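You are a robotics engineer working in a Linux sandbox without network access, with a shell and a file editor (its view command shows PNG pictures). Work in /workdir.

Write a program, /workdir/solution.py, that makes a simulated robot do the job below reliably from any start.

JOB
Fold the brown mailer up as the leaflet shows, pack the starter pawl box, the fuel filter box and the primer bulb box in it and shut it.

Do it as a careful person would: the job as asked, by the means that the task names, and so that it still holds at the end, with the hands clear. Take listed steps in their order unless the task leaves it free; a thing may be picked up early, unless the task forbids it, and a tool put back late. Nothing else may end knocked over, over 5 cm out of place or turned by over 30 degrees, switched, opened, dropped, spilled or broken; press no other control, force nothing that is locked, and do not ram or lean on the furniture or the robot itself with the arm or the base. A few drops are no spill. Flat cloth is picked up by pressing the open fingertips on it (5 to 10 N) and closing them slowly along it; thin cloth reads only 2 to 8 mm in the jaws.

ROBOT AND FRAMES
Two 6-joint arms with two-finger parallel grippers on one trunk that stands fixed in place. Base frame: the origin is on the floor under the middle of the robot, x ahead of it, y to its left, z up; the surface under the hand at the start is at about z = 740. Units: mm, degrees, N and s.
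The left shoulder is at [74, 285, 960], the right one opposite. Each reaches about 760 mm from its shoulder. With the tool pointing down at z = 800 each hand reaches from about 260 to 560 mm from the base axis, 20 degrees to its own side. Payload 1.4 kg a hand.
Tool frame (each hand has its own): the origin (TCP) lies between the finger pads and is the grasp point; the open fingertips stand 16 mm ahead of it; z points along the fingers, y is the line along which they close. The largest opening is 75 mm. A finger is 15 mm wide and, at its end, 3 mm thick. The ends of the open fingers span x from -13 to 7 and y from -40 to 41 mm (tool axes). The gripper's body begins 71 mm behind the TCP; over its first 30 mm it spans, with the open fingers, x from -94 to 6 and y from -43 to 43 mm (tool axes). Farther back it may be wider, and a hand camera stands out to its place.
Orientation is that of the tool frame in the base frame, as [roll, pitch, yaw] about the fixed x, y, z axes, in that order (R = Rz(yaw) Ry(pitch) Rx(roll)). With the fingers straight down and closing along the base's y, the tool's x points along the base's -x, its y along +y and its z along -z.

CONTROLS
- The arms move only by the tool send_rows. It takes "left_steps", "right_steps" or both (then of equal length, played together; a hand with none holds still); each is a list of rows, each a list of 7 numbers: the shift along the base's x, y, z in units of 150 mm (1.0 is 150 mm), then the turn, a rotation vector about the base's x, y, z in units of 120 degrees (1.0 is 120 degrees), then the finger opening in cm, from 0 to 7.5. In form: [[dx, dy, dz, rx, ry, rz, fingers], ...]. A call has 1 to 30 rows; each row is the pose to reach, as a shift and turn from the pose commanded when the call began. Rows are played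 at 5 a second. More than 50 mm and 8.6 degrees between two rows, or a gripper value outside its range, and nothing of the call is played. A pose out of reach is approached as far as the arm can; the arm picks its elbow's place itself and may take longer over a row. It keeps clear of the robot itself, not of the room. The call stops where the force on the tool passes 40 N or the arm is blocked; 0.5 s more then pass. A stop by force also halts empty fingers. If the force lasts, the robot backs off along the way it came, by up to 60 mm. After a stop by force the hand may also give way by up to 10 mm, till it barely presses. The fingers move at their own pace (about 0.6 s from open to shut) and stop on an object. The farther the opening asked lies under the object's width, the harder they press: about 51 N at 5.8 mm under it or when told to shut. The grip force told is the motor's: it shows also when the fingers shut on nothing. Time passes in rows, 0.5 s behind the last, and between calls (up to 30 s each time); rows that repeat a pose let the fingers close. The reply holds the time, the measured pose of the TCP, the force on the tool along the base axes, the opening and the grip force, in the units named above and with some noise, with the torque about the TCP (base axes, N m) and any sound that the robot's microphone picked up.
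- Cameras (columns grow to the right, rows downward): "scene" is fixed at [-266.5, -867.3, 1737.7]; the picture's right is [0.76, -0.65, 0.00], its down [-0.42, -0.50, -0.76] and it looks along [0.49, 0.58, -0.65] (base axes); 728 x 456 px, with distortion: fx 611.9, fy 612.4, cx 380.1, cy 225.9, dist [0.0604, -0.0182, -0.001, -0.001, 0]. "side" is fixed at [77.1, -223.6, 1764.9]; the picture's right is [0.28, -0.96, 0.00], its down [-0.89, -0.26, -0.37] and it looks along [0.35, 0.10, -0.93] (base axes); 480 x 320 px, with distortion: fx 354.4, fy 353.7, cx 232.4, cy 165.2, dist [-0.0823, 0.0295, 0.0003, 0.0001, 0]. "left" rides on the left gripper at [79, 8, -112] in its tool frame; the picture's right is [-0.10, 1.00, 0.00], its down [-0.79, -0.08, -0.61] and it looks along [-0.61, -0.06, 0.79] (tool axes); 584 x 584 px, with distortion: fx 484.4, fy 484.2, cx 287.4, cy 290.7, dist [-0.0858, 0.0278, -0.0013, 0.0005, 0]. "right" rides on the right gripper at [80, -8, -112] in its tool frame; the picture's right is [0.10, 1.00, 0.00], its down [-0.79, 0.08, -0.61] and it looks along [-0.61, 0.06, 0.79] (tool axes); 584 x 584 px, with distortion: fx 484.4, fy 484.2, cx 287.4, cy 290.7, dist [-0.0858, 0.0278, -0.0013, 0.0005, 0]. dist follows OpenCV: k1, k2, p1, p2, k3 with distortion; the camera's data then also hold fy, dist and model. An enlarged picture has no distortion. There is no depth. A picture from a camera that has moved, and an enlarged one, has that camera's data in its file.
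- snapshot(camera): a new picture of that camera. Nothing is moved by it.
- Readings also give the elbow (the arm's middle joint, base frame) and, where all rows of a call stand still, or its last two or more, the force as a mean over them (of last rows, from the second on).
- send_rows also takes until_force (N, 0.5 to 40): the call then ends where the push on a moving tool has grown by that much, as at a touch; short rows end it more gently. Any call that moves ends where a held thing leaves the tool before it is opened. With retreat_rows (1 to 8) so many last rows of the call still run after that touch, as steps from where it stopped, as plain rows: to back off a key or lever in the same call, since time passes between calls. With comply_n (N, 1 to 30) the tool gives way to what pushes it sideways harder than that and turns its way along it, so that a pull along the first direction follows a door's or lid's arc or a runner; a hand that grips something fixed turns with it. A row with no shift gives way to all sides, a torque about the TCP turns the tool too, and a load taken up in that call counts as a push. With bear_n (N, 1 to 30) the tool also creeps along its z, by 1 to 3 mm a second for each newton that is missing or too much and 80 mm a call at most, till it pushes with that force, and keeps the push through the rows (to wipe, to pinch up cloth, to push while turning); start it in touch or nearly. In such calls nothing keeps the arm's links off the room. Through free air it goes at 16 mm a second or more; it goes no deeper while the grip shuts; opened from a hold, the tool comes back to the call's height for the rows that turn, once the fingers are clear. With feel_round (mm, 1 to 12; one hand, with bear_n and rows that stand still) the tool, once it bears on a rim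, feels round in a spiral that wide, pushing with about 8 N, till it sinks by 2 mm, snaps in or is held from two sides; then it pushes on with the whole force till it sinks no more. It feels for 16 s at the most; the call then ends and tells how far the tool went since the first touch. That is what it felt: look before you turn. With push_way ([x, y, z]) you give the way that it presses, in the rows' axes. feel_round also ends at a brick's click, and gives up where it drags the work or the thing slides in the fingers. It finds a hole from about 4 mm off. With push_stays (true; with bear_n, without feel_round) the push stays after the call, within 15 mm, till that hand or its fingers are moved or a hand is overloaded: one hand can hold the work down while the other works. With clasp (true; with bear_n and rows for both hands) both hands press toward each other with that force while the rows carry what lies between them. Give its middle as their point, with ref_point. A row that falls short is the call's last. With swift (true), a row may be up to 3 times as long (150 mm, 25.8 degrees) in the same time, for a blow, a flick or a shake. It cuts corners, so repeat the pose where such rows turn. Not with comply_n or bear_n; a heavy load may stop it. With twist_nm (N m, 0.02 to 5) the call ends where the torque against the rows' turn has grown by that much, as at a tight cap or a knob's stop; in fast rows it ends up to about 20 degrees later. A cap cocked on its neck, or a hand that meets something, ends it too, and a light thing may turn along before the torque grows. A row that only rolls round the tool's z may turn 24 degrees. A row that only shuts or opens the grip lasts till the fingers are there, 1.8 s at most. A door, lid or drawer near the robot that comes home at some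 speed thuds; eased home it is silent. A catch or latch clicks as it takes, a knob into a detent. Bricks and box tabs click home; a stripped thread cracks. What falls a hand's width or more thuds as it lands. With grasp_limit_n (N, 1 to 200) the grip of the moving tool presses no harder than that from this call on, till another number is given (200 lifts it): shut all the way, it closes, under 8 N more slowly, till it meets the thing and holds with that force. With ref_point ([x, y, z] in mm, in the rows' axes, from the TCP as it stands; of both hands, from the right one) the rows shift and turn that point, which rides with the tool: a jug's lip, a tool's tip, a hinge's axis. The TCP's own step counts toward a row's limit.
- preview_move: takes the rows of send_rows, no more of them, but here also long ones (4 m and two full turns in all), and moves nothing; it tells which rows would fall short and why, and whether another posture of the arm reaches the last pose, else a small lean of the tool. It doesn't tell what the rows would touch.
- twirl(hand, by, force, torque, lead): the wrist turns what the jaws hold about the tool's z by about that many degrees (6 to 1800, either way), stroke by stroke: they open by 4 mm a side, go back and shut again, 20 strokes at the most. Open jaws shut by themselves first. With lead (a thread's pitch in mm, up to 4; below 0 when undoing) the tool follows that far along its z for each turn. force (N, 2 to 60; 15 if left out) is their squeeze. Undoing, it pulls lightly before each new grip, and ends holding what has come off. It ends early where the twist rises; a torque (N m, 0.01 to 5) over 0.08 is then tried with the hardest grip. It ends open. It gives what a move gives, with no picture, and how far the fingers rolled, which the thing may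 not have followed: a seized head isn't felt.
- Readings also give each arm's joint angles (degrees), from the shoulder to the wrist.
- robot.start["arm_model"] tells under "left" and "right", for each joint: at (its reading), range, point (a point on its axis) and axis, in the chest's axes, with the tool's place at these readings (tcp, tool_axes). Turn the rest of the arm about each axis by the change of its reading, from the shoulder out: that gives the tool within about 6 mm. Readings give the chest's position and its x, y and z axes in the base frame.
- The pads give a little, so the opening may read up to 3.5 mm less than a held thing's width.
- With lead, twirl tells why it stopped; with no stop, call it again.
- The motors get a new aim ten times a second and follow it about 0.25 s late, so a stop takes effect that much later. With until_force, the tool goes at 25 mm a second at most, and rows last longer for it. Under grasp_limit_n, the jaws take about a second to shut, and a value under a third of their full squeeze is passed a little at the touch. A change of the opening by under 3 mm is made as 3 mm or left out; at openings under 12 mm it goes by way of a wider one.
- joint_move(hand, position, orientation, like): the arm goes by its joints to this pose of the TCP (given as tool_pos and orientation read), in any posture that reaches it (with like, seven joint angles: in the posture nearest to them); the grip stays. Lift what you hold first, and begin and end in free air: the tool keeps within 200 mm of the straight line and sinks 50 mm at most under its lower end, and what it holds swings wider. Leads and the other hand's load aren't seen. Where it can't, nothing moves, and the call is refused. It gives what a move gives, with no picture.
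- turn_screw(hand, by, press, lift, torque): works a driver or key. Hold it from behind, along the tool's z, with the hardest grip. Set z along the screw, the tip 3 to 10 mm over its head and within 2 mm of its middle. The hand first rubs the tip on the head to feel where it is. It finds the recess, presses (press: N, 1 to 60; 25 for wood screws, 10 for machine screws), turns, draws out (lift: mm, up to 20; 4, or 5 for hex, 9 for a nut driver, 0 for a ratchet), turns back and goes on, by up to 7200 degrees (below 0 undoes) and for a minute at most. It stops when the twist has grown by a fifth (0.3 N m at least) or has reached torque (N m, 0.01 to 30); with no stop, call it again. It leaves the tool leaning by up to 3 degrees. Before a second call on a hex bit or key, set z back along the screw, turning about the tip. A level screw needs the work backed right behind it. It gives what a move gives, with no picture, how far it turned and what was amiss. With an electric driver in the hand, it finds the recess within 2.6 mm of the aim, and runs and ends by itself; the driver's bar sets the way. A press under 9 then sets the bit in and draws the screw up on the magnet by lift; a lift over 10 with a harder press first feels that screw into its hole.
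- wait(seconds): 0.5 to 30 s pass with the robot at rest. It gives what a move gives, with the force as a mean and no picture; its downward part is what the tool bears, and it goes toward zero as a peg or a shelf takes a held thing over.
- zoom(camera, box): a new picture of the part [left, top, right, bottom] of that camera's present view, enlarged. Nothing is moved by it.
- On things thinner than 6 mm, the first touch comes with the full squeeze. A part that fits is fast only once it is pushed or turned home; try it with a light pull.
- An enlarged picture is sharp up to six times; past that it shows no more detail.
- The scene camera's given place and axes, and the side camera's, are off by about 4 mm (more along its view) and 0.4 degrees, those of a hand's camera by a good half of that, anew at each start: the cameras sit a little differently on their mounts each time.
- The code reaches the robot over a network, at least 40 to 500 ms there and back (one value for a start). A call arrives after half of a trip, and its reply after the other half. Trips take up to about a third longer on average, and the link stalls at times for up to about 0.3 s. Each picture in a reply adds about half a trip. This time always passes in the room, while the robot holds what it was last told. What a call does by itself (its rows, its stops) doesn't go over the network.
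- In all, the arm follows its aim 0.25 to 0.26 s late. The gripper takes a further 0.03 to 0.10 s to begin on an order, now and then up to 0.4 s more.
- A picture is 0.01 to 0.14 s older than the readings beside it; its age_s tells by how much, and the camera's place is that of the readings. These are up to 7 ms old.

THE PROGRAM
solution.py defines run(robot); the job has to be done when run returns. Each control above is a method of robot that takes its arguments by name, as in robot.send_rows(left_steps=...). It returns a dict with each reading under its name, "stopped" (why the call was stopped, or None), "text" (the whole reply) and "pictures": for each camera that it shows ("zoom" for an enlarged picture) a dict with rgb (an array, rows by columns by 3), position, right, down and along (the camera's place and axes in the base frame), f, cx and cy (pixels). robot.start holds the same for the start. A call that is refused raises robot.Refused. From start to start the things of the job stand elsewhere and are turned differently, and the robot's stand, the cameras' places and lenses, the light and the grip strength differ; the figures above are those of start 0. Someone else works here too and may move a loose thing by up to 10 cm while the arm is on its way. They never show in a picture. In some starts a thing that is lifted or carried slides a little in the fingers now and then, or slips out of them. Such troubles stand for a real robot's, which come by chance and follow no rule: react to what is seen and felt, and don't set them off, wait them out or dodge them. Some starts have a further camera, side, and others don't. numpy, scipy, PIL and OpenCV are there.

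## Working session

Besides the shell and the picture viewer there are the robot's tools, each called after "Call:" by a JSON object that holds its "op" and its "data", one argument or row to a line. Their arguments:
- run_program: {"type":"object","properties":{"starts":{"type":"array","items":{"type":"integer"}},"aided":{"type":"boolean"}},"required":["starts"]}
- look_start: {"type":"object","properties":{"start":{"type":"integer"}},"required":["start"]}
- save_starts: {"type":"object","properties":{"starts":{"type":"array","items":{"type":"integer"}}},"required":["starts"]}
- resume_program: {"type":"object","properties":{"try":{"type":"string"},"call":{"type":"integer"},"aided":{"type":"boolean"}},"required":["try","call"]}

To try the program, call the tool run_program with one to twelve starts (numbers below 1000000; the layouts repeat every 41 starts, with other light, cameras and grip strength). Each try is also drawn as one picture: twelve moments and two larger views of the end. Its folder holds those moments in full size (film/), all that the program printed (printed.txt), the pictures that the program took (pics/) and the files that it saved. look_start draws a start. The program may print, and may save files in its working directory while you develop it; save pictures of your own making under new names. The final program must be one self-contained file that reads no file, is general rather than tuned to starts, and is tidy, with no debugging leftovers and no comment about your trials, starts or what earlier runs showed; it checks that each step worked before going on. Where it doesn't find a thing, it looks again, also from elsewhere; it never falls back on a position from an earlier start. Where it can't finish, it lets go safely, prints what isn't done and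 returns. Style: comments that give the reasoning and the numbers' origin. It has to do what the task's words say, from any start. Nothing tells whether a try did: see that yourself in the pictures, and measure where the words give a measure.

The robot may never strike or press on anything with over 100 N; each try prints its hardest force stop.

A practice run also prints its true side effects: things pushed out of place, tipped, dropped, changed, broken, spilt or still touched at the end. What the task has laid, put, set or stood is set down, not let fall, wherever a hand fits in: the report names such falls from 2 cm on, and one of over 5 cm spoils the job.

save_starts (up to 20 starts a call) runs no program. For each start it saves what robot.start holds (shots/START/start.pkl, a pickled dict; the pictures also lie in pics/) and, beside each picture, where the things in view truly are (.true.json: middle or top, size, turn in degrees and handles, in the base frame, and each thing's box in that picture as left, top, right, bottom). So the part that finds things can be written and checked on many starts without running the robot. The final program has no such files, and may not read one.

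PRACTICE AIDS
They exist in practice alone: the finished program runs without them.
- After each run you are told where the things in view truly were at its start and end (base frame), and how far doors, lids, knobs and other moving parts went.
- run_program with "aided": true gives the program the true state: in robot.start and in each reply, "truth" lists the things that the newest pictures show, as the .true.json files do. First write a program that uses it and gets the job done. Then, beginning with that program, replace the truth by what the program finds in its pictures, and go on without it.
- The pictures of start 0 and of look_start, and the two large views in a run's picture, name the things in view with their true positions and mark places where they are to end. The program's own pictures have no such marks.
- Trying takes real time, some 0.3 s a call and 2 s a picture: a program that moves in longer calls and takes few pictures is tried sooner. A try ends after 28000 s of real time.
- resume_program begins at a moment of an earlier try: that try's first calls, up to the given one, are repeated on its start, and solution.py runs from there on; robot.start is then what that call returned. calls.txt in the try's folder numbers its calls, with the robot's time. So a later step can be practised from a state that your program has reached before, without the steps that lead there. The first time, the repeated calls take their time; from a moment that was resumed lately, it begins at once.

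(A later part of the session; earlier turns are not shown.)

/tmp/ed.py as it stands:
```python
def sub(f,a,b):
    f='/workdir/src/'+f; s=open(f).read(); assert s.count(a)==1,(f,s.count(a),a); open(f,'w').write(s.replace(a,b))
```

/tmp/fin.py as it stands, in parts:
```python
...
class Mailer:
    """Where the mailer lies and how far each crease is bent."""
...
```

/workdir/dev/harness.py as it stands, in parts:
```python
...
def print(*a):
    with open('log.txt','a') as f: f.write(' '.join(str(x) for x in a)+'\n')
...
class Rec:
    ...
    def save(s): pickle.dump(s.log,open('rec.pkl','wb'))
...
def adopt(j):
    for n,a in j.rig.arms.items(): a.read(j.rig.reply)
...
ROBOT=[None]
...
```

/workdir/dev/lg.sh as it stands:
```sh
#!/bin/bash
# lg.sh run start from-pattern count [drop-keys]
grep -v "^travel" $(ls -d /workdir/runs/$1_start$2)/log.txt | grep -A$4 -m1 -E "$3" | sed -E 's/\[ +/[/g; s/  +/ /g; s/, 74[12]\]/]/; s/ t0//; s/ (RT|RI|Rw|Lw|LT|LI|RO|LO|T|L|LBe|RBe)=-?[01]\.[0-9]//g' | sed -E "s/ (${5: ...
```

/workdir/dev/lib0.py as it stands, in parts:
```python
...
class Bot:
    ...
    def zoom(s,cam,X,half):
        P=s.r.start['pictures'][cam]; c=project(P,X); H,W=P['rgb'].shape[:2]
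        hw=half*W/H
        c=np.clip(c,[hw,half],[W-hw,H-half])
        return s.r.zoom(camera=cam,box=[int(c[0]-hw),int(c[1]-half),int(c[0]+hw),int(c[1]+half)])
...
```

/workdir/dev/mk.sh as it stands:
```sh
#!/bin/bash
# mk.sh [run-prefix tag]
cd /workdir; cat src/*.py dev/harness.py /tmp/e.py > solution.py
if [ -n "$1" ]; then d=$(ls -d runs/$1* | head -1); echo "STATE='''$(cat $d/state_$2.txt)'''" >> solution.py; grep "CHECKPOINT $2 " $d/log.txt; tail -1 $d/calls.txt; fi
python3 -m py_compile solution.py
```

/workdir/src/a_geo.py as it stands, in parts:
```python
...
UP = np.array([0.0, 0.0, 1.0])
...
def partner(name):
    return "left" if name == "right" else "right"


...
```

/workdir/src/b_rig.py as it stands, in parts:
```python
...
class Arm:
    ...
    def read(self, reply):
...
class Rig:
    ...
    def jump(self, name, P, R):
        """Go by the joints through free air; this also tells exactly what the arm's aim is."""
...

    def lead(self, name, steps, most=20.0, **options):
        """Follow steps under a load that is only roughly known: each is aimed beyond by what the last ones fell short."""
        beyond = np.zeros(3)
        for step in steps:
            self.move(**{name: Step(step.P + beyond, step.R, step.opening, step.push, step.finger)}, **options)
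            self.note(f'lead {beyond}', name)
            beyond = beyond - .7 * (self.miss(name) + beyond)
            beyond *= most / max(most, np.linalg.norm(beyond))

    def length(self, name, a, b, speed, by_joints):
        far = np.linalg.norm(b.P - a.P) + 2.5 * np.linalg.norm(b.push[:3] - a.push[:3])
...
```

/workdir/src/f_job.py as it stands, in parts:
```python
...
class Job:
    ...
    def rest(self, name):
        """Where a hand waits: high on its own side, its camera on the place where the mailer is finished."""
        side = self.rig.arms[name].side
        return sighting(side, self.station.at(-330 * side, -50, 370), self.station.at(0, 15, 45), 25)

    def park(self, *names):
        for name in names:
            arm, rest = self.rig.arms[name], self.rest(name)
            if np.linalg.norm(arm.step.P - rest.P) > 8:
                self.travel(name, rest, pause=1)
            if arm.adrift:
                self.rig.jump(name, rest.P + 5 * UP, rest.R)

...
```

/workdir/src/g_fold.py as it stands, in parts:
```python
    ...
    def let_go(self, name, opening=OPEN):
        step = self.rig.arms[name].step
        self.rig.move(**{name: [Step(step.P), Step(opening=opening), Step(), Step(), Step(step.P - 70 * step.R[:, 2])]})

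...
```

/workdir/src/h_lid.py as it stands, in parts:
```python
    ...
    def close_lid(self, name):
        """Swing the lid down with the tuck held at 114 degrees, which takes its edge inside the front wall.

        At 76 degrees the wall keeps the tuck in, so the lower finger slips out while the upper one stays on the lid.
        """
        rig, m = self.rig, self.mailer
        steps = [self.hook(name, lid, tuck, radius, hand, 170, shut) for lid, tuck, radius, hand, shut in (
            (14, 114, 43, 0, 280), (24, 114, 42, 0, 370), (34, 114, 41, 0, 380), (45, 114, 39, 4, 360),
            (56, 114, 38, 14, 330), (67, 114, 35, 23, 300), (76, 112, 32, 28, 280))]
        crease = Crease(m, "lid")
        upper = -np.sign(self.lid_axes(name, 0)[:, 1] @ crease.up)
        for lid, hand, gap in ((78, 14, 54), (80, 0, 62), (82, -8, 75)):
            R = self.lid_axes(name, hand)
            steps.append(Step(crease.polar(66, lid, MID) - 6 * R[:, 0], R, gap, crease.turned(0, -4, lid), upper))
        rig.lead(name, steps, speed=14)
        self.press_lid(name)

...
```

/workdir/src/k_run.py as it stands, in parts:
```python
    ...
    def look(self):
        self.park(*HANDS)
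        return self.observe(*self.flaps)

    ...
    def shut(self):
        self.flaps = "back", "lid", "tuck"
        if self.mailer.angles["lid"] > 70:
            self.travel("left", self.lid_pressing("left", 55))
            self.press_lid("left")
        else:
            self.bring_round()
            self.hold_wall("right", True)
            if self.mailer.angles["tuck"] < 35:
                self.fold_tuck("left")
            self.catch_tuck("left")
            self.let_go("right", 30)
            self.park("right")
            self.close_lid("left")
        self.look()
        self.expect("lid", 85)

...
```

Call:
{"op": "resume_program", "data": {
  "try": "119_start109",
  "call": 507,
  "aided": true
}}

```text
start 109: the program ran to its end; ended at 913 s after 51 calls; force stops 0; side effects: order front is still touched; order lid is still touched; order flap is still touched; order right dust is still touched; picture: runs/123_start109/film.png
truly, at the start (base frame, mm): brown mailer middle [454.0, -288.0, 741.0], turned 66.0 degrees; starter pawl box middle [329.0, 135.0, 751.0], turned -26.0 degrees; brown mailer inside top [451.0, -287.0, 743.0], turned 66.0 degrees; fuel filter box middle [461.0, 219.0, 752.0], turned -126.0 degrees; primer bulb box middle [577.0, -501.0, 750.0], turned 122.0 degrees; brown mailer left back ear middle [327.0, -364.0, 741.0], turned to 0.0 degrees (shut 90.0, open 0.0); brown mailer left lid wing middle [250.0, -319.0, 741.0], turned to 0.0 degrees (shut 90.0, open 0.0); brown mailer back wall middle [374.0, -253.0, 741.0], turned to -0.0 degrees (shut 90.0, open 0.0); brown mailer lid middle [295.0, -219.0, 741.0], turned to -0.0 degrees (shut 90.0, open 0.0); brown mailer left outer wall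 middle [402.0, -408.0, 741.0], turned to -0.0 degrees (shut 90.0, open 0.0); brown mailer left wall top middle [388.0, -440.0, 741.0], turned to 0.0 degrees (shut 90.0, open 0.0); brown mailer right lid wing middle [338.0, -117.0, 741.0], turned to 0.0 degrees (shut 90.0, open 0.0); brown mailer left inner wall middle [375.0, -471.0, 741.0], turned to 0.0 degrees (shut 90.0, open 0.0); brown mailer tuck flap middle [219.0, -185.0, 741.0], turned to -0.0 degrees (shut 90.0, open 0.0); brown mailer left front ear middle [486.0, -433.0, 741.0], turned to -0.0 degrees (shut 90.0, open 0.0); brown mailer right back ear middle [423.0, -144.0, 741.0], turned to 0.0 degrees (shut 90.0, open 0.0)
truly, at the end (base frame, mm): brown mailer middle [398.0, 3.0, 741.0], turned -91.0 degrees; starter pawl box middle [408.0, 59.0, 754.0], turned -2.0 degrees; brown mailer inside top [402.0, 2.0, 743.0], turned -91.0 degrees; fuel filter box middle [406.0, 11.0, 755.0], turned 179.0 degrees; primer bulb box middle [408.0, -49.0, 753.0], turned 179.0 degrees; brown mailer tuck flap middle [376.0, 3.0, 859.0], turned to 129.4 degrees (shut 90.0, open 0.0); brown mailer lid middle [417.0, 2.0, 846.0], turned to 40.7 degrees (shut 90.0, open 0.0); brown mailer right front ear middle [364.0, -92.0, 772.0], turned to 89.5 degrees (shut 90.0, open 0.0); brown mailer right wall top middle [396.0, -93.0, 805.0], turned to 89.3 degrees (shut 90.0, open 0.0); brown mailer right inner wall middle [396.0, -89.0, 774.0], turned to 90.1 degrees (shut 90.0, open 0.0); brown mailer right lid wing middle [397.0, -83.0, 830.0], turned to 93.2 degrees (shut 90.0, open 0.0); brown mailer right outer wall middle [396.0, -96.0, 773.0], turned to 89.6 degrees (shut 90.0, open 0.0); brown mailer front wall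 middle [341.0, 4.0, 773.0], turned to 90.2 degrees (shut 90.0, open 0.0); brown mailer left lid wing middle [401.0, 90.0, 830.0], turned to 87.7 degrees (shut 90.0, open 0.0); brown mailer right back ear middle [427.0, -93.0, 771.0], turned to 89.5 degrees (shut 90.0, open 0.0); brown mailer back wall middle [454.0, 1.0, 773.0], turned to 90.9 degrees (shut 90.0, open 0.0)
truly, parts that move: brown mailer left back ear turns from 90 (shut) to 0 (open) degrees: 0 at the start, 0 to 89.5 on the way, 89.5 at the end; brown mailer left lid wing turns from 90 (shut) to 0 (open) degrees: 0 at the start, 0 to 87.7 on the way, 87.7 at the end; brown mailer back wall turns from 90 (shut) to 0 (open) degrees: -0 at the start, -0 to 91.2 on the way, 90.9 at the end; brown mailer lid turns from 90 (shut) to 0 (open) degrees: -0 at the start, -14.7 to 40.7 on the way, 40.7 at the end; brown mailer left outer wall turns from 90 (shut) to 0 (open) degrees: -0 at the start, -0 to 89.6 on the way, 89.6 at the end; brown mailer left wall top turns from 90 (shut) to 0 (open) degrees: 0 at the start, 0 to 93.5 on the way, 93.5 at the end; brown mailer right lid wing turns from 90 (shut) to 0 (open) degrees: 0 at the start, 0 to 93.2 on the way, 93.2 at the end; brown mailer left inner wall turns from 90 (shut) to 0 (open) degrees: 0 at the start, 0 to 85.8 on the way, 85.8 at the end
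```

```bash
cd /workdir; dev/lg.sh 123 109 hooked 45 "RO|LO|RT|LBe|RBe|RFe|LFe|F|RI|B|LT|LI" 230; cat > /tmp/z.py <<'E'
from PIL import Image, ImageDraw
import glob,os,sys
fs=sorted(glob.glob(f'/workdir/runs/{sys.argv[1]}*/pics/*zoom.png'))
W=4 if len(fs)<=8 else 5; S=1900//W
im=Image.new('RGB',(W*S,(len(fs)+W-1)//W*S))
for i,f in enumerate(fs):
    a=Image.open(f).resize((S,S))
    im.paste(a,(i%W*S,i//W*S))
im.save('/tmp/a.png')
E
python3 /tmp/z.py 123
```

```text
hooked l [1.5 27.3 146.7] miss [-3.8 -2.1 -8.5] F[-0.2 0.6 -1.6] o42 M[398, 2] -91.0 L=6.1 T=124.5 Rw=89.0 Lw=87.7
lead [0. 0. 0.] l [2.3 14.7 143.1] miss [-3. -1.8 -5.4] F[-0. -0.6 -1.5] o42 r [56.5 -56.3 49.7] miss [-1.5 2.3 1.7] F[-1.1 0.5 -9.9] o2 M[398, 2] -91.0 L=13.4 T=120.4 Rw=89.0 Lw=87.7
lead [1.3 -2.1 3.8] l [3.2 4.2 137.2] miss [-4.2 -2. -3.9] F[0.3 -1.1 -3.1] o44 r [56.5 -56.3 49.7] miss [-1.5 2.3 1.7] F[-1.1 0.5 -9.9] o2 M[398, 2] -91.0 L=22.1 T=116.8 Rw=89.0 Lw=87.7
lead [1.8 -3.6 3.9] l [2.8 -7.5 125.5] miss [-6.1 -5.3 -2.7] F[0.4 -0.7 -3.3] o48 r [56.5 -56.3 49.7] miss [-1.5 2.3 1.7] F[-1.1 0.5 -9.9] o2 M[398, 2] -91.0 L=33.5 T=112.0 Rw=89.0 Lw=87.7
lead [4.3 -5.3 3.1] l [2.9 -9.7 119.7] miss [-7.7 -5.6 -0.3] F[1.3 -0. -5.1] o48 r [56.5 -56.3 49.7] miss [-1.5 2.3 1.7] F[-1.1 0.5 -9.9] o2 M[398, 3] -91.0 L=37.2 T=114.2 Rw=92.0 Lw=87.7
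lead [5.2 -7. 1.1] l [3.5 -8.1 112.2] miss [-8.8 -1.6 0.3] F[1.1 -0.2 -4.8] o49 r [56.4 -56.3 49.7] miss [-1.6 2.3 1.7] F[-1. 0.5 -9.8] o2 M[398, 3] -91.0 L=39.6 T=121.0 Rw=92.9 Lw=87.7
lead [2.7 -8.2 0.1] l [4.6 -7.5 108. ] miss [-8.9 5.6 2.3] F[1.5 0.5 -5.7] o49 r [56.4 -56.4 49.7] miss [-1.6 2.2 1.7] F[-1. 0.5 -9.7] o2 M[398, 3] -91.0 L=40.7 T=125.0 Rw=93.2 Lw=87.7
lead [-3.1 -8.7 -1.6] l [5.9 -6.1 103.5] miss [-8.1 16.1 7.6] F[1.5 -0.2 -5. ] o49 r [56.4 -56.4 49.7] miss [-1.6 2.2 1.7] F[-1. 0.5 -9.7] o2 M[398, 3] -91.0 L=40.7 T=129.4 Rw=93.2 Lw=87.7
```

View /tmp/a.png

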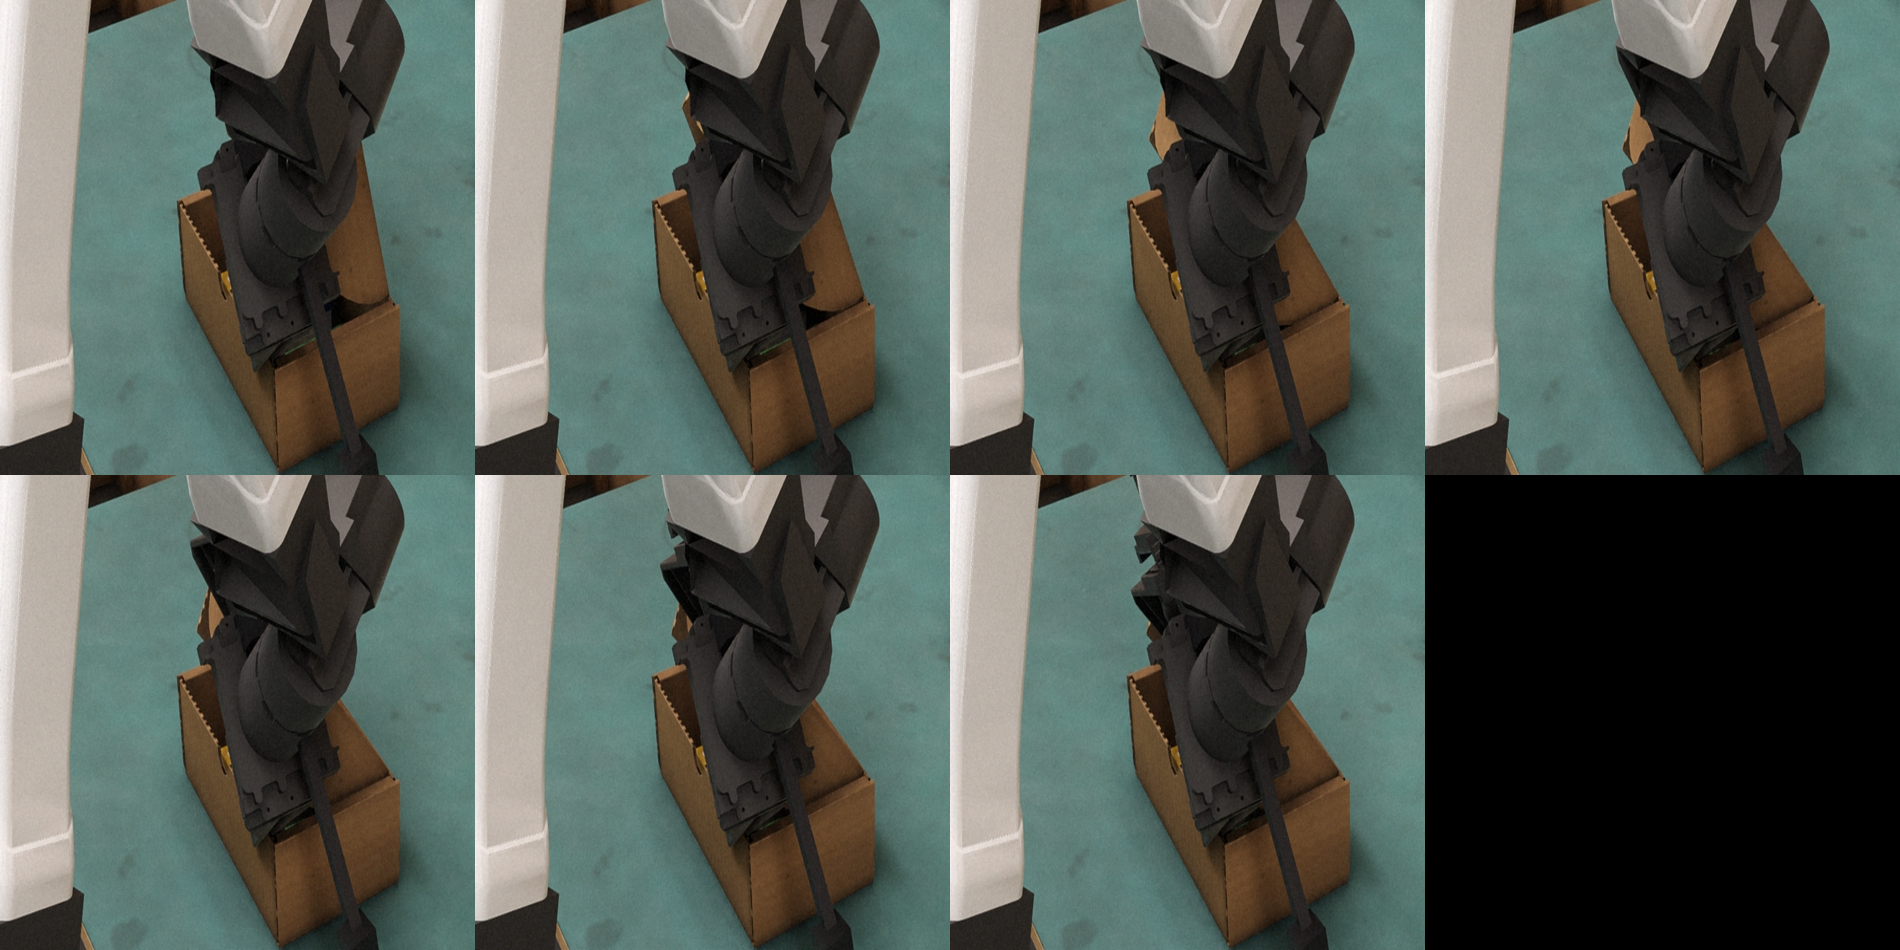

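```bash
cd /workdir; cat > /tmp/p.py <<'E'
exec(open('/tmp/ed.py').read())
sub('b_rig.py','''    def lead(self, name, steps, most=20.0, **options):
        """Follow steps under a load that is only roughly known: each is aimed beyond by what the last ones fell short."""
        beyond = np.zeros(3)
''','''    def lead(self, name, steps, beyond=0.0, most=20.0, **options):
        """Follow steps under a load that is only roughly known: each is aimed beyond by what the last ones fell short."""
''')
sub('b_rig.py','''            beyond *= most / max(most, np.linalg.norm(beyond))
''','''            beyond *= most / max(most, np.linalg.norm(beyond))
        return beyond
''')
sub('h_lid.py','''        At 76 degrees the wall keeps the tuck in, so the lower finger slips out while the upper one stays on the lid.
        """
        rig, m = self.rig, self.mailer
''','''        The mailer would slide while the lid is steep, so the other hand holds it till the wing nears it, which is at 37 degrees.
        At 76 degrees the wall keeps the tuck in, so the lower finger slips out while the upper one stays on the lid.
        """
        rig, m = self.rig, self.mailer
''')
sub('h_lid.py','''        rig.lead(name, steps, speed=14)
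''','''        beyond = rig.lead(name, steps[:3], speed=14)
        self.let_go(partner(name), 14)
        self.note('let go', name)
        self.park(partner(name))
        rig.lead(name, steps[3:], beyond, speed=14)
''')
sub('k_run.py','''            self.let_go("right", 30)
            self.park("right")
''','')
E
python3 /tmp/p.py; grep -n "\.lead(" src/*.py
cat > /tmp/e.py <<'E'
def experiment(robot,j,g,m):
    ROBOT[0]=robot; adopt(j)
    for n,a in g.arms.items():
        a.opening=75; r=j.rest(n); g.jump(n,r.P+5*UP,r.R)
    A=dict(front=90,back=90,lid=0,tuck=0,wingL=88,wingR=88)
    for t in 'LR': A.update({'outer'+t:90,'top'+t:90,'inner'+t:90,'frontear'+t:90,'backear'+t:90})
    j.boxes={}
    j.mailer=Mailer(398,0,-90,A); j.flaps=("back","lid","tuck"); j.look()
    j.shut()
E
dev/mk.sh 121_start109 s0
```

```text
src/h_lid.py:117:        beyond = rig.lead(name, steps[:3], speed=14)
src/h_lid.py:121:        rig.lead(name, steps[3:], beyond, speed=14)
CHECKPOINT s0 clock 92.8 calls 53
53 92.8 s send_rows
```

Call:
{"op": "resume_program", "data": {
  "try": "119_start109",
  "call": 507,
  "aided": true
}}

```text
start 109: the program ran to its end; ended at 921 s after 43 calls; force stops 0; side effects: order flap is still touched; picture: runs/124_start109/film.png
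truly, at the start (base frame, mm): brown mailer middle [454.0, -288.0, 741.0], turned 66.0 degrees; starter pawl box middle [329.0, 135.0, 751.0], turned -26.0 degrees; brown mailer inside top [451.0, -287.0, 743.0], turned 66.0 degrees; fuel filter box middle [461.0, 219.0, 752.0], turned -126.0 degrees; primer bulb box middle [577.0, -501.0, 750.0], turned 122.0 degrees; brown mailer left back ear middle [327.0, -364.0, 741.0], turned to 0.0 degrees (shut 90.0, open 0.0); brown mailer left lid wing middle [250.0, -319.0, 741.0], turned to 0.0 degrees (shut 90.0, open 0.0); brown mailer back wall middle [374.0, -253.0, 741.0], turned to -0.0 degrees (shut 90.0, open 0.0); brown mailer lid middle [295.0, -219.0, 741.0], turned to -0.0 degrees (shut 90.0, open 0.0); brown mailer left outer wall middle [402.0, -408.0, 741.0], turned to -0.0 degrees (shut 90.0, open 0.0); brown mailer left wall top middle [388.0, -440.0, 741.0], turned to 0.0 degrees (shut 90.0, open 0.0); brown mailer right lid wing middle [338.0, -117.0, 741.0], turned to 0.0 degrees (shut 90.0, open 0.0); brown mailer left inner wall middle [375.0, -471.0, 741.0], turned to 0.0 degrees (shut 90.0, open 0.0); brown mailer tuck flap middle [219.0, -185.0, 741.0], turned to -0.0 degrees (shut 90.0, open 0.0); brown mailer left front ear middle [486.0, -433.0, 741.0], turned to -0.0 degrees (shut 90.0, open 0.0); brown mailer right back ear middle [423.0, -144.0, 741.0], turned to 0.0 degrees (shut 90.0, open 0.0)
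truly, at the end (base frame, mm): brown mailer middle [369.0, 4.0, 767.0], turned -96.0 degrees; starter pawl box middle [391.0, 59.0, 772.0], turned -8.0 degrees; brown mailer inside top [373.0, 4.0, 766.0], turned -96.0 degrees; fuel filter box middle [394.0, 8.0, 770.0], turned 174.0 degrees; primer bulb box middle [391.0, -52.0, 766.0], turned 174.0 degrees; brown mailer lid middle [450.0, -4.0, 852.0], turned to 26.1 degrees (shut 90.0, open 0.0); brown mailer tuck flap middle [424.0, -2.0, 902.0], turned to 101.6 degrees (shut 90.0, open 0.0); brown mailer back wall middle [434.0, -3.0, 769.0], turned to 88.7 degrees (shut 90.0, open 0.0); brown mailer right lid wing middle [418.0, -89.0, 853.0], turned to 89.0 degrees (shut 90.0, open 0.0); brown mailer left lid wing middle [436.0, 86.0, 853.0], turned to 87.7 degrees (shut 90.0, open 0.0); brown mailer right wall top middle [387.0, -93.0, 823.0], turned to 89.2 degrees (shut 90.0, open 0.0); brown mailer front wall middle [333.0, 8.0, 820.0], turned to 90.4 degrees (shut 90.0, open 0.0); brown mailer left wall top middle [407.0, 96.0, 823.0], turned to 93.5 degrees (shut 90.0, open 0.0); brown mailer right inner wall middle [374.0, -88.0, 795.0], turned to 90.1 degrees (shut 90.0, open 0.0); brown mailer right back ear middle [401.0, -95.0, 780.0], turned to 89.5 degrees (shut 90.0, open 0.0); brown mailer right outer wall middle [373.0, -95.0, 795.0], turned to 89.6 degrees (shut 90.0, open 0.0)
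truly, parts that move: brown mailer left back ear turns from 90 (shut) to 0 (open) degrees: 0 at the start, 0 to 89.5 on the way, 89.5 at the end; brown mailer left lid wing turns from 90 (shut) to 0 (open) degrees: 0 at the start, 0 to 87.7 on the way, 87.7 at the end; brown mailer back wall turns from 90 (shut) to 0 (open) degrees: -0 at the start, -0 to 91.2 on the way, 88.7 at the end; brown mailer lid turns from 90 (shut) to 0 (open) degrees: -0 at the start, -16.3 to 37.3 on the way, 26.1 at the end; brown mailer left outer wall turns from 90 (shut) to 0 (open) degrees: -0 at the start, -0 to 89.6 on the way, 89.6 at the end; brown mailer left wall top turns from 90 (shut) to 0 (open) degrees: 0 at the start, 0 to 93.5 on the way, 93.5 at the end; brown mailer right lid wing turns from 90 (shut) to 0 (open) degrees: 0 at the start, 0 to 89.1 on the way, 89 at the end; brown mailer left inner wall turns from 90 (shut) to 0 (open) degrees: 0 at the start, 0 to 85.9 on the way, 85.9 at the end
```

```bash
cd /workdir; dev/lg.sh 124 109 hooked 45 "RO|LO|RT|LBe|RBe|RFe|LFe|RI|LT|LI" 230; grep travel runs/124*/log.txt | tail -3
```

```text
hooked l [1.4 29.6 146.7] miss [-3.9 0.2 -8.5] F[-0.1 0.5 -1.5] o42 M[397, 2] -91.0 F=90.2 B=90.5 L=3.9 T=127.3 Rw=89.0 Lw=87.7
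lead 0.0 l [2.1 16.1 142.3] miss [-3.2 -0.4 -6.2] F[-0.3 -0.9 -1.1] o42 M[397, 2] -91.0 F=90.2 B=91.2 L=11.7 T=123.1 Rw=89.0 Lw=87.7
lead [0.3 -2.3 4.4] l [3.1 5.1 136.9] miss [-4.5 -0. -4.8] F[0.1 -1.2 -2.9] o43 M[397, 2] -91.0 F=90.3 L=20.8 T=119.3 Rw=89.0 Lw=87.7
lead [0.1 -3.8 4.7] l [2.8 -8.8 124. ] miss [-6.3 -5. -4.9] F[-0.2 -1. -2.2] o46 M[397, 3] -91.0 F=90.5 L=34.3 T=114.4 Rw=89.0 Lw=87.7
let go l [1.3 -11.5 122.3] miss [-7.8 -7.7 -6.7] F[-0.2 -0.8 -1.9] o48 M[391, 3] -90.0 F=90.5 L=32.7 T=117.2 Rw=89.1 Lw=87.6
lead [3.5 -5.6 4.8] l [0.2 -16.2 107.5] miss [-10.7 -8.1 -8.2] F[0.9 0.2 -3.3] o50 M[383, 5] -91.0 F=90.5 B=91.2 L=37.3 T=128.4 Rw=89.0 Lw=87.6
lead [6.7 -9.2 7.2] l [1.7 -10. 97.1] miss [-12.8 2.4 -7.5] F[0.7 0.3 -2.9] o51 M[382, 4] -90.0 F=90.5 B=91.2 L=33.0 T=133.8 Rw=89.0 Lw=87.6
lead [0.4 -11.7 7.4] l [3.9 -3.4 94.8] miss [0. 0. 0.] F[0. 0. 0.] o49 M[377, 2] -90.0 F=90.5 B=91.2 L=22.2 T=122.1 Rw=89.0 Lw=87.6
lead [0.1 -3.5 2.2] l [6.3 -5.1 90.1] miss [-2.5 22. 15.1] F[1.5 0.7 -3.4] o47 M[376, 2] -90.0 F=90.5 B=90.8 L=28.6 T=123.4 Rw=89.0 Lw=87.6
lead [-15.4 -2.8 -9.9] l [11.9 -9.4 95.8] miss [3.8 41. 30. ] F[4.6 -1.9 -11.4] o55 M[373, 1] -91.0 F=90.5 B=91.2 L=20.4 T=92.3 Rw=89.0 Lw=87.6
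lead [-16.2 0.9 -11.7] l [13.8 -7. 102.9] miss [9.4 48.8 34.5] F[2.4 -4.3 -7.1] o62 M[373, 1] -91.0 F=90.5 B=90.5 L=10.7 T=90.8 Rw=89.0 Lw=87.6
lead [-16.2 2.9 -11.4] l [16. -3.4 107.2] miss [13.5 58.4 35.6] F[1.8 -4.9 -6.5] o75 M[374, 2, 747] -91.0 t5 F=90.4 B=90.3 L=10.4 T=90.3 Rw=89.0 Lw=87.6
press 6 l [16.5 12.4 103.3] miss [11.2 58.9 29.4] F[1. -4.6 -6.8] o75 M[377, 1, 761] -91.0 t20 F=90.4 B=90.2 L=25.3 T=90.1 Rw=89.0 Lw=87.6
periment(robot,j,j.rig,j.mailer)
 ~~~~~~~~~~^^^^^^^^^^^^^^^^^^^^^^^^
 File "solution.py", line 2489, in experiment
 j.shut()
 ~~~~~~^^
 File "solution.py", line 2305, in shut
 self.close_lid("left")
 ~~~~~~~~~~~~~~^^^^^^^^
 File "solution.py", line 1919, in close_lid
 self.press_lid(name)
 ~~~~~~~~~~~~~~^^^^^^
 File "solution.py", line 1932, in press_lid
 self.rig.move(**{name: self.lid_pressing(name, 90, force)}, speed=12)
 ~~~~~~~~~~~~~^^^^^^^^^^^^^^^^^^^^^^^^^^^^^^^^^^^^^^^^^^^^^^^^^^^^^^^^
 File "solution.py", line 373, in move
 return self.play(rows, **options)
 ~~~~~~~~~^^^^^^^^^^^^^^^^^
 File "solution.py", line 441, in play
 raise Trouble(f"a move was stopped: {stopped}")
<run_path>.Trouble: a move was stopped: stopped in row 2 (left hand): the arm was blocked (hand on something outside); the commanded pose is now the measured one

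clock: 920.5
left_tool_pos: [422.5, -21.2, 863.0]
left_orientation: [164.5, 33.2, 79.8]
left_ft_force: [0.1, -0.1, 2.3]
left_wrist_torque: [0.18, -0.13, 0.01]
left_opening: 74.8
left_grip_force: 0.8
left_joint angles: [38.8, 30.1, 0.0, 97.9, 20.9, 70.4, -51.3]
left_elbow: [179.1, 204.1, 1188.0]
right_tool_pos: [361.0, -218.7, 1029.6]
right_orientation: [176.1, 21.2, -104.8]
right_ft_force: [1.4, 0
travel left 0.0 1 [155.1  36.9]
travel left 0.0 2 [36.9 19.5]
travel right 0.0 2 [ 18.5 106. ]
```

```bash
cd /workdir; for f in $(grep -l "^hooked" runs/09*/log.txt runs/10*/log.txt | tail -16); do echo "$(echo $f|cut -c6-17) $(grep -m1 -A7 '^hooked' $f | grep -E '^(hooked|lead)' | python3 -c "
import sys,re
o=[]
for i,l in enumerate(sys.stdin):
    g=lambda k:(re.search(' '+k+r'=([-0-9.]+)',l) or [0,'-'])[1].split('.')[0]
    m=re.search(r'miss \[([^]]*)\]',l)[1].split()
    o.append(f'{g(\"L\")}/{g(\"T\")}/z{float(m[2]):.0f}')
print(' '.join(o))")"; done
cat > /tmp/p.py <<'E'
exec(open('/tmp/ed.py').read())
sub('h_lid.py','''            (14, 114, 43, 0, 280), (24, 114, 42, 0, 370), (34, 114, 41, 0, 380), (45, 114, 39, 4, 360),
            (56, 114, 38, 14, 330), (67, 114, 35, 23, 300), (76, 112, 32, 28, 280))]''','''            (14, 114, 39, 0, 280), (24, 114, 34, 0, 370), (34, 114, 31, 0, 380), (45, 114, 32, 4, 360),
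            (56, 114, 33, 14, 330), (67, 114, 33, 23, 300), (76, 112, 32, 28, 280))]''')
E
python3 /tmp/p.py; dev/mk.sh 121_start109 s0
```

```text
095_start93/ 5/126/z-11 14/120/z-7 22/117/z-6 34/115/z-7 41/120/z-7 52/122/z-8 62/126/z-8
095_start94/ 3/124/z-8 11/120/z-4 20/116/z-1 33/111/z-0 49/105/z-2 59/102/z-1 62/110/z0
097_start62/ 5/124/z-8 12/119/z-4 21/116/z-2 31/112/z-0 44/113/z0 62/113/z-7 69/112/z-8
097_start64/ 7/121/z-7 14/117/z-3 23/115/z-4 27/115/z2 39/121/z-1 48/123/z0 60/127/z1
097_start65/ 5/122/z-7 13/118/z-5 23/113/z-4 33/113/z-4 43/115/z-3 56/119/z-7 65/120/z-8
097_start66/ 6/124/z-9 13/118/z-5 22/115/z-4 34/111/z-2 45/114/z-4 57/117/z-8 68/120/z-10
097_start68/ 7/121/z-7 13/117/z-4 23/112/z-2 32/111/z-1 43/117/z-2 57/123/z-9 66/127/z-11
097_start70/ 5/123/z-6 11/119/z-3 22/116/z-3 33/112/z-2 44/118/z-4 54/118/z-5 65/121/z0
097_start95/ 6/123/z-8 13/117/z-3 25/111/z-3 38/108/z-5 46/116/z-8 57/116/z-10 66/119/z-11
097_start96/ 5/125/z-10 12/121/z-6 22/116/z-5 36/112/z-7 47/110/z-7 60/110/z-11 67/113/z-12
097_start97/ 4/124/z-8 12/119/z-4 23/115/z-4 35/110/z-4 47/115/z-6 57/115/z-8 66/117/z-8
097_start98/ 5/123/z-8 14/118/z-4 22/116/z-4 30/116/z-2 41/117/z-2 54/120/z-3 61/123/z0
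099_start30/ 5/123/z-7 13/118/z-4 23/114/z-3 34/108/z-3 44/119/z-7 53/125/z-10 62/128/z-10
099_start40/ 5/123/z-8 11/120/z-4 20/117/z-2 32/112/z-1 49/108/z-4 58/106/z-4 69/110/z0
106_start146 6/122/z-7 12/119/z-4 21/117/z-3 33/112/z-3 47/109/z-5 58/113/z-8 69/116/z-11
106_start150 4/125/z-8 12/123/z-6 19/121/z-4 28/120/z-3 38/124/z-3 50/127/z-5 56/131/z0
CHECKPOINT s0 clock 92.8 calls 53
53 92.8 s send_rows
```

Call:
{"op": "resume_program", "data": {
  "try": "119_start109",
  "call": 507,
  "aided": true
}}

```text
start 109: the program ran to its end; ended at 950 s after 51 calls; force stops 0; side effects: none; picture: runs/125_start109/film.png
truly, at the start (base frame, mm): brown mailer middle [454.0, -288.0, 741.0], turned 66.0 degrees; starter pawl box middle [329.0, 135.0, 751.0], turned -26.0 degrees; brown mailer inside top [451.0, -287.0, 743.0], turned 66.0 degrees; fuel filter box middle [461.0, 219.0, 752.0], turned -126.0 degrees; primer bulb box middle [577.0, -501.0, 750.0], turned 122.0 degrees; brown mailer left back ear middle [327.0, -364.0, 741.0], turned to 0.0 degrees (shut 90.0, open 0.0); brown mailer left lid wing middle [250.0, -319.0, 741.0], turned to 0.0 degrees (shut 90.0, open 0.0); brown mailer back wall middle [374.0, -253.0, 741.0], turned to -0.0 degrees (shut 90.0, open 0.0); brown mailer lid middle [295.0, -219.0, 741.0], turned to -0.0 degrees (shut 90.0, open 0.0); brown mailer left outer wall middle [402.0, -408.0, 741.0], turned to -0.0 degrees (shut 90.0, open 0.0); brown mailer left wall top middle [388.0, -440.0, 741.0], turned to 0.0 degrees (shut 90.0, open 0.0); brown mailer right lid wing middle [338.0, -117.0, 741.0], turned to 0.0 degrees (shut 90.0, open 0.0); brown mailer left inner wall middle [375.0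, -471.0, 741.0], turned to 0.0 degrees (shut 90.0, open 0.0); brown mailer tuck flap middle [219.0, -185.0, 741.0], turned to -0.0 degrees (shut 90.0, open 0.0); brown mailer left front ear middle [486.0, -433.0, 741.0], turned to -0.0 degrees (shut 90.0, open 0.0); brown mailer right back ear middle [423.0, -144.0, 741.0], turned to 0.0 degrees (shut 90.0, open 0.0)
truly, at the end (base frame, mm): brown mailer middle [398.0, -3.0, 741.0], turned -92.0 degrees; starter pawl box middle [409.0, 54.0, 754.0], turned -2.0 degrees; fuel filter box middle [407.0, 5.0, 755.0], turned 178.0 degrees; primer bulb box middle [409.0, -55.0, 753.0], turned 179.0 degrees; brown mailer left wall top middle [402.0, 92.0, 804.0], turned to 93.5 degrees (shut 90.0, open 0.0); brown mailer right wall top middle [395.0, -98.0, 805.0], turned to 89.2 degrees (shut 90.0, open 0.0); brown mailer left lid wing middle [402.0, 84.0, 779.0], turned to 89.0 degrees (shut 90.0, open 0.0); brown mailer left outer wall middle [402.0, 95.0, 773.0], turned to 89.6 degrees (shut 90.0, open 0.0); brown mailer right lid wing middle [396.0, -90.0, 779.0], turned to 89.1 degrees (shut 90.0, open 0.0); brown mailer right outer wall middle [395.0, -102.0, 773.0], turned to 89.6 degrees (shut 90.0, open 0.0); brown mailer left inner wall middle [401.0, 88.0, 773.0], turned to 85.9 degrees (shut 90.0, open 0.0); brown mailer right inner wall middle [395.0, -94.0, 774.0], turned to 90.1 degrees (shut 90.0, open 0.0); brown mailer lid middle [398.0, -3.0, 802.0], turned to 91.2 degrees (shut 90.0, open 0.0); brown mailer front wall middle [341.0, -1.0, 773.0], turned to 89.2 degrees (shut 90.0, open 0.0); brown mailer tuck flap middle [344.0, -1.0, 772.0], turned to 88.4 degrees (shut 90.0, open 0.0); brown mailer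 back wall middle [454.0, -5.0, 773.0], turned to 91.2 degrees (shut 90.0, open 0.0)
truly, parts that move: brown mailer left back ear turns from 90 (shut) to 0 (open) degrees: 0 at the start, 0 to 89.5 on the way, 89.5 at the end; brown mailer left lid wing turns from 90 (shut) to 0 (open) degrees: 0 at the start, 0 to 89 on the way, 89 at the end; brown mailer back wall turns from 90 (shut) to 0 (open) degrees: -0 at the start, -0 to 91.2 on the way, 91.2 at the end; brown mailer lid turns from 90 (shut) to 0 (open) degrees: -0 at the start, -15.3 to 91.2 on the way, 91.2 at the end; brown mailer left outer wall turns from 90 (shut) to 0 (open) degrees: -0 at the start, -0 to 89.6 on the way, 89.6 at the end; brown mailer left wall top turns from 90 (shut) to 0 (open) degrees: 0 at the start, 0 to 93.5 on the way, 93.5 at the end; brown mailer right lid wing turns from 90 (shut) to 0 (open) degrees: 0 at the start, 0 to 89.1 on the way, 89.1 at the end; brown mailer left inner wall turns from 90 (shut) to 0 (open) degrees: 0 at the start, 0 to 85.9 on the way, 85.9 at the end
```

```bash
cd /workdir; dev/lg.sh 125 109 hooked 16 "RO|LO|RT|LBe|RBe|RFe|LFe|RI|LT|LI" 230
```

```text
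hooked l [1.2 28.6 145.7] miss [-4.1 -0.8 -9.5] F[-0. 0.4 -1.3] o42 M[398, 2] -91.0 F=90.3 B=90.5 L=4.3 T=126.8 Rw=89.0 Lw=87.7
lead 0.0 l [1.6 16.2 142.4] miss [-3.7 -1.6 -8.5] F[-0.4 -0.8 -0.7] o39 M[398, 2] -91.0 F=90.3 B=91.2 L=13.5 T=124.7 Rw=89.0 Lw=87.7
lead [1.1 -2.6 6. ] l [1.3 13.5 140.7] miss [0. 0. 0.] F[0. 0. 0.] o34 M[398, 2] -91.0 F=90.3 B=91.2 L=17.3 T=128.7 Rw=89.0 Lw=87.7
lead [0.3 -0.8 1.8] l [2.4 -3.4 129.3] miss [-3.7 0.4 -5.3] F[-0.1 -0.7 -2.5] o37 M[398, 2] -91.0 F=90.3 L=32.1 T=122.0 Rw=89.0 Lw=87.7
let go l [2.7 -3.9 129. ] miss [-3.4 -0.1 -5.6] F[-0.1 -0.7 -2.4] o37 M[398, 2] -91.0 F=90.3 L=32.5 T=121.7 Rw=89.1 Lw=87.7
lead [-0.2 -2.8 4.3] l [1.4 -20.5 112.9] miss [-6.7 -6.9 -8.4] F[0.3 0.7 -3. ] o40 M[397, 2] -91.0 F=90.3 B=91.2 L=49.1 T=113.0 Rw=89.1 Lw=88.1
lead [4.8 -5.6 7.2] l [-0.6 -28.7 96.4] miss [-11.5 -12.2 -12.3] F[0.6 1.8 -2.9] o43 M[397, 2] -91.0 F=90.3 B=91.2 L=61.7 T=106.5 Rw=89.1 Lw=88.4
lead [10. -9.7 10.8] l [0.7 -22.4 82.4] miss [-14.3 -6.7 -14.2] F[0.1 1.2 -0.9] o43 M[410, 2] -91.0 F=90.3 B=91.1 L=71.9 T=103.2 Rw=89.1 Lw=88.6
lead [7.7 -12.9 13.2] l [2.8 -17.9 76.8] miss [-15.4 1.7 -9.2] F[0.9 1.6 -1.6] o47 M[415, 0] -90.0 F=90.1 B=91.1 L=73.1 T=102.6 Rw=89.0 Lw=88.7
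lead [1.1 -14.6 10.4] l [11.4 -44.7 74.8] miss [-8.5 -10.9 -11.4] F[-0.5 -1. -0. ] o54 M[398, -4] -92.0 F=90.1 B=91.2 L=79.7 T=98.6 Rw=89.0 Lw=88.8
lead [7.9 -10.4 11.1] l [9.7 -46.3 79.7] miss [-5.9 -14.7 -11.5] F[-1.3 -0.3 1.1] o62 M[398, -3] -92.0 F=90.0 B=91.2 L=81.1 T=97.7 Rw=89.0 Lw=88.8
lead [12.7 -7.3 11.3] l [7. -46.8 84.1] miss [-5.6 -13.8 -10.3] F[-1.1 0.1 1.2] o75 M[398, -3] -92.0 F=89.9 B=91.2 L=81.8 T=97.1 Rw=89.0 Lw=88.8
press 6 l [7.7 -47.5 72.5] miss [2.4 -1.1 -1.4] F[0. 0.5 -4.8] o75 M[398, -3] -92.0 F=89.2 B=91.2 L=91.2 T=88.4 Rw=89.1 Lw=89.0
press 14 l [7.3 -47.8 71.7] miss [2. -1.3 -2.2] F[-0.8 0.1 -10.5] o75 M[398, -3] -92.0 F=89.2 B=91.2 L=91.2 T=88.4 Rw=89.1 Lw=89.0
OBS 51 [395.3 -0.9 -91.5] moved [0.2 -4.9 -1.4] err [-2.7 2.1 0.5] fit 0.031 cpu 0.4 back 92/91 lid 88/91 tuck 89/88
```

```bash
cd /workdir; sed -n 1,15p src/g_fold.py; sed -n 219,224p src/g_fold.py; sed -n 320,361p src/g_fold.py; grep -n "def tool_axes" -A12 src/a_geo.py; grep -n "def fit_mailer" -A32 src/*.py | cut -d- -f3-
```

```text
    # ------------------------------------------------------------ basic moves on the card

    def approach(self, name, P, R, opening, height=60.0, finger=0):
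        """Come over P through free air and down to just above it."""
        self.travel(name, Step(P + height * UP, R, opening, finger=finger))
        self.rig.move(**{name: Step(P + 10 * UP, finger=finger)})
        self.rig.settle(name)

    def hold(self, name, P, R, push, opening=POKE, height=90.0):
        """Come down on P and keep pressing there, so that the mailer stays put."""
        self.approach(name, P, R, opening, height)
        self.confirm(name)
        self.rig.move(**{name: [Step(P), Step(P, push=push)]}, speed=12, pause=1)


    def side_axes(self, name, lean, forward):
        """Tool axes that lean out to the hand's own side of the mailer, turned by `forward` toward its front."""
        m, s = self.mailer, -self.rig.arms[name].side
        return leaning(m.way(s * cosd(forward), -sind(forward)), lean, m.way(-s * sind(forward), -cosd(forward)))

            self.note(f'roll {angle}', name)

    def lock_side(self, name):
        """Pinch the double wall, so that its tabs come over their slots, and drive them in.

        The tabs drag on the floor, so the first pinch is low down and hard. Then the squeeze is eased until the pads can
        slide, and as they slide down they draw the inner wall with them.
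        """
        rig, arm, crease = self.rig, self.rig.arms[name], Crease(self.mailer, "outer" + TAGS[name], -24)
        rig.move(**{name: Step(crease.at(-13, 17), opening=32)}, speed=10)
        self.note('low', name)
        for squeeze in (11, 16, 16):
            rig.move(**{name: Step(crease.at(-4, 19), opening=0)}, grasp_limit_n=200, pause=3)
            self.note(f'hard G{rig.reply[name + "_grip_force"]} o{arm.gap}', name)
            if not 6 < arm.gap < 14:
                raise Trouble("the side wall is not between the fingers")
            rig.wait(6)
            rig.move(**{name: Step(opening=0)}, grasp_limit_n=squeeze, pause=3)
            rig.move(**{name: Step(crease.at(-4, 11), push=-(9 + squeeze) * UP)}, speed=12, pause=1)
            self.note(f'slid G{rig.reply[name + "_grip_force"]}', name)
            P = arm.pose()[0]
            rig.move(**{name: [Step(P), Step(opening=15), Step(), Step(P + 10 * UP)]})
            if self.clicked():
                break
        rig.move(**{name: [Step(opening=24), Step(P + (BENCH + 82 - P[2]) * UP)]})
        self.seat_tabs(name, crease, P + (BENCH + 66 - P[2]) * UP + 12 * crease.along)
        self.mailer.angles.update({flap + TAGS[name]: 90 for flap in ("outer", "top", "inner", "frontear", "backear")})

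    def seat_tabs(self, name, crease, top):
        """Press on the wall's top, which drives the tabs their last millimetre.

        That takes a press within some 4 mm of the inner edge, and the hand's place is no surer; so it presses at two places.
        """
        for out in (1, -3):
            P = top + out * crease.out
            self.rig.move(**{name: [Step(P + 16 * UP, opening=0), Step(), Step(P), Step(P, push=-17 * UP)]}, speed=10, pause=1)
            self.note('pressed', name)
            self.rig.move(**{name: [Step(P), Step(P + 16 * UP)]})
        self.rig.move(**{name: Step(top + 40 * UP)})

    def clicked(self):
        return any("click" in line for line in self.rig.heard)
73:def tool_axes(z, x):
74-    """Tool orientation with the fingers along z and its x as near to the given one as can be."""
75-    z = unit(z)
76-    x = unit(np.asarray(x, float) - np.dot(x, z) * z)
77-    return np.stack([x, cross(z, x), z], 1)
78-
79-
80-# ---------------------------------------------------------------- one arm
81-
82-# Link lengths from robot.start["arm_model"]. Poses are those of the fingertips' middle, 16 mm ahead of the TCP.
83-SHOULDER_OUT, UPPER_ARM, FOREARM, FOREARM_DROP, WRIST, TIP_ALONG, TIP_ASIDE = 20, 264, 245, 60, 74, 182.3, 44
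84-TIP_AHEAD = 16.0
85-
src/e_box.py:136:def fit_mailer(evidence, mailer, flaps):
    """The mailer's place and the named flaps' angles as the pictures show them, searched from what was expected."""
    area = sum(e.inside.sum() for e in evidence)

    def misfit(m):
        return mismatch(evidence, m) / max(area, 1)

    def make(x):
        return Mailer(*x[:3], mailer.angles | dict(zip(flaps, x[3:])))

    def refine(m):
        m = make(fit_shape(evidence, make, m.place(), [40, 40, 15], (32, 16, 8))[0])
        for blurs in ((16, 8), (8, 4), (4, 2)):
            for group, postures in POSTURES.items():
                if group[0] in flaps:
                    expected = m.bent(**{flap: mailer.angles[flap] for flap in group})
                    m = min([m] + [m.bent(**dict(zip(group, np.broadcast_to(p, len(group))))) for p in postures], key=misfit)
                    if misfit(expected) < misfit(m) + .002:  # a flap within the outline could stand at any angle
                        m = expected
            m = make(fit_shape(evidence, make, [*m.place(), *(m.angles[f] for f in flaps)], [20, 20, 10] + [10] * len(flaps), blurs)[0])
        return m

    found = refine(mailer)
    if misfit(found) > .08:
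        shifts = np.mgrid[-120:121:40, -120:121:40, -30:31:15].reshape(3, -1).T
        found = min(found, refine(min((Mailer(*(mailer.place() + s), mailer.angles) for s in shifts), key=misfit)), key=misfit)
    if misfit(found) > .25:
        raise Trouble("the mailer was not recognised")
    return found


def colour_patches(view, colour, least=250):
    """Patches of a box's colour, largest first: each one's area in square mm, its place and its pixels."""
```

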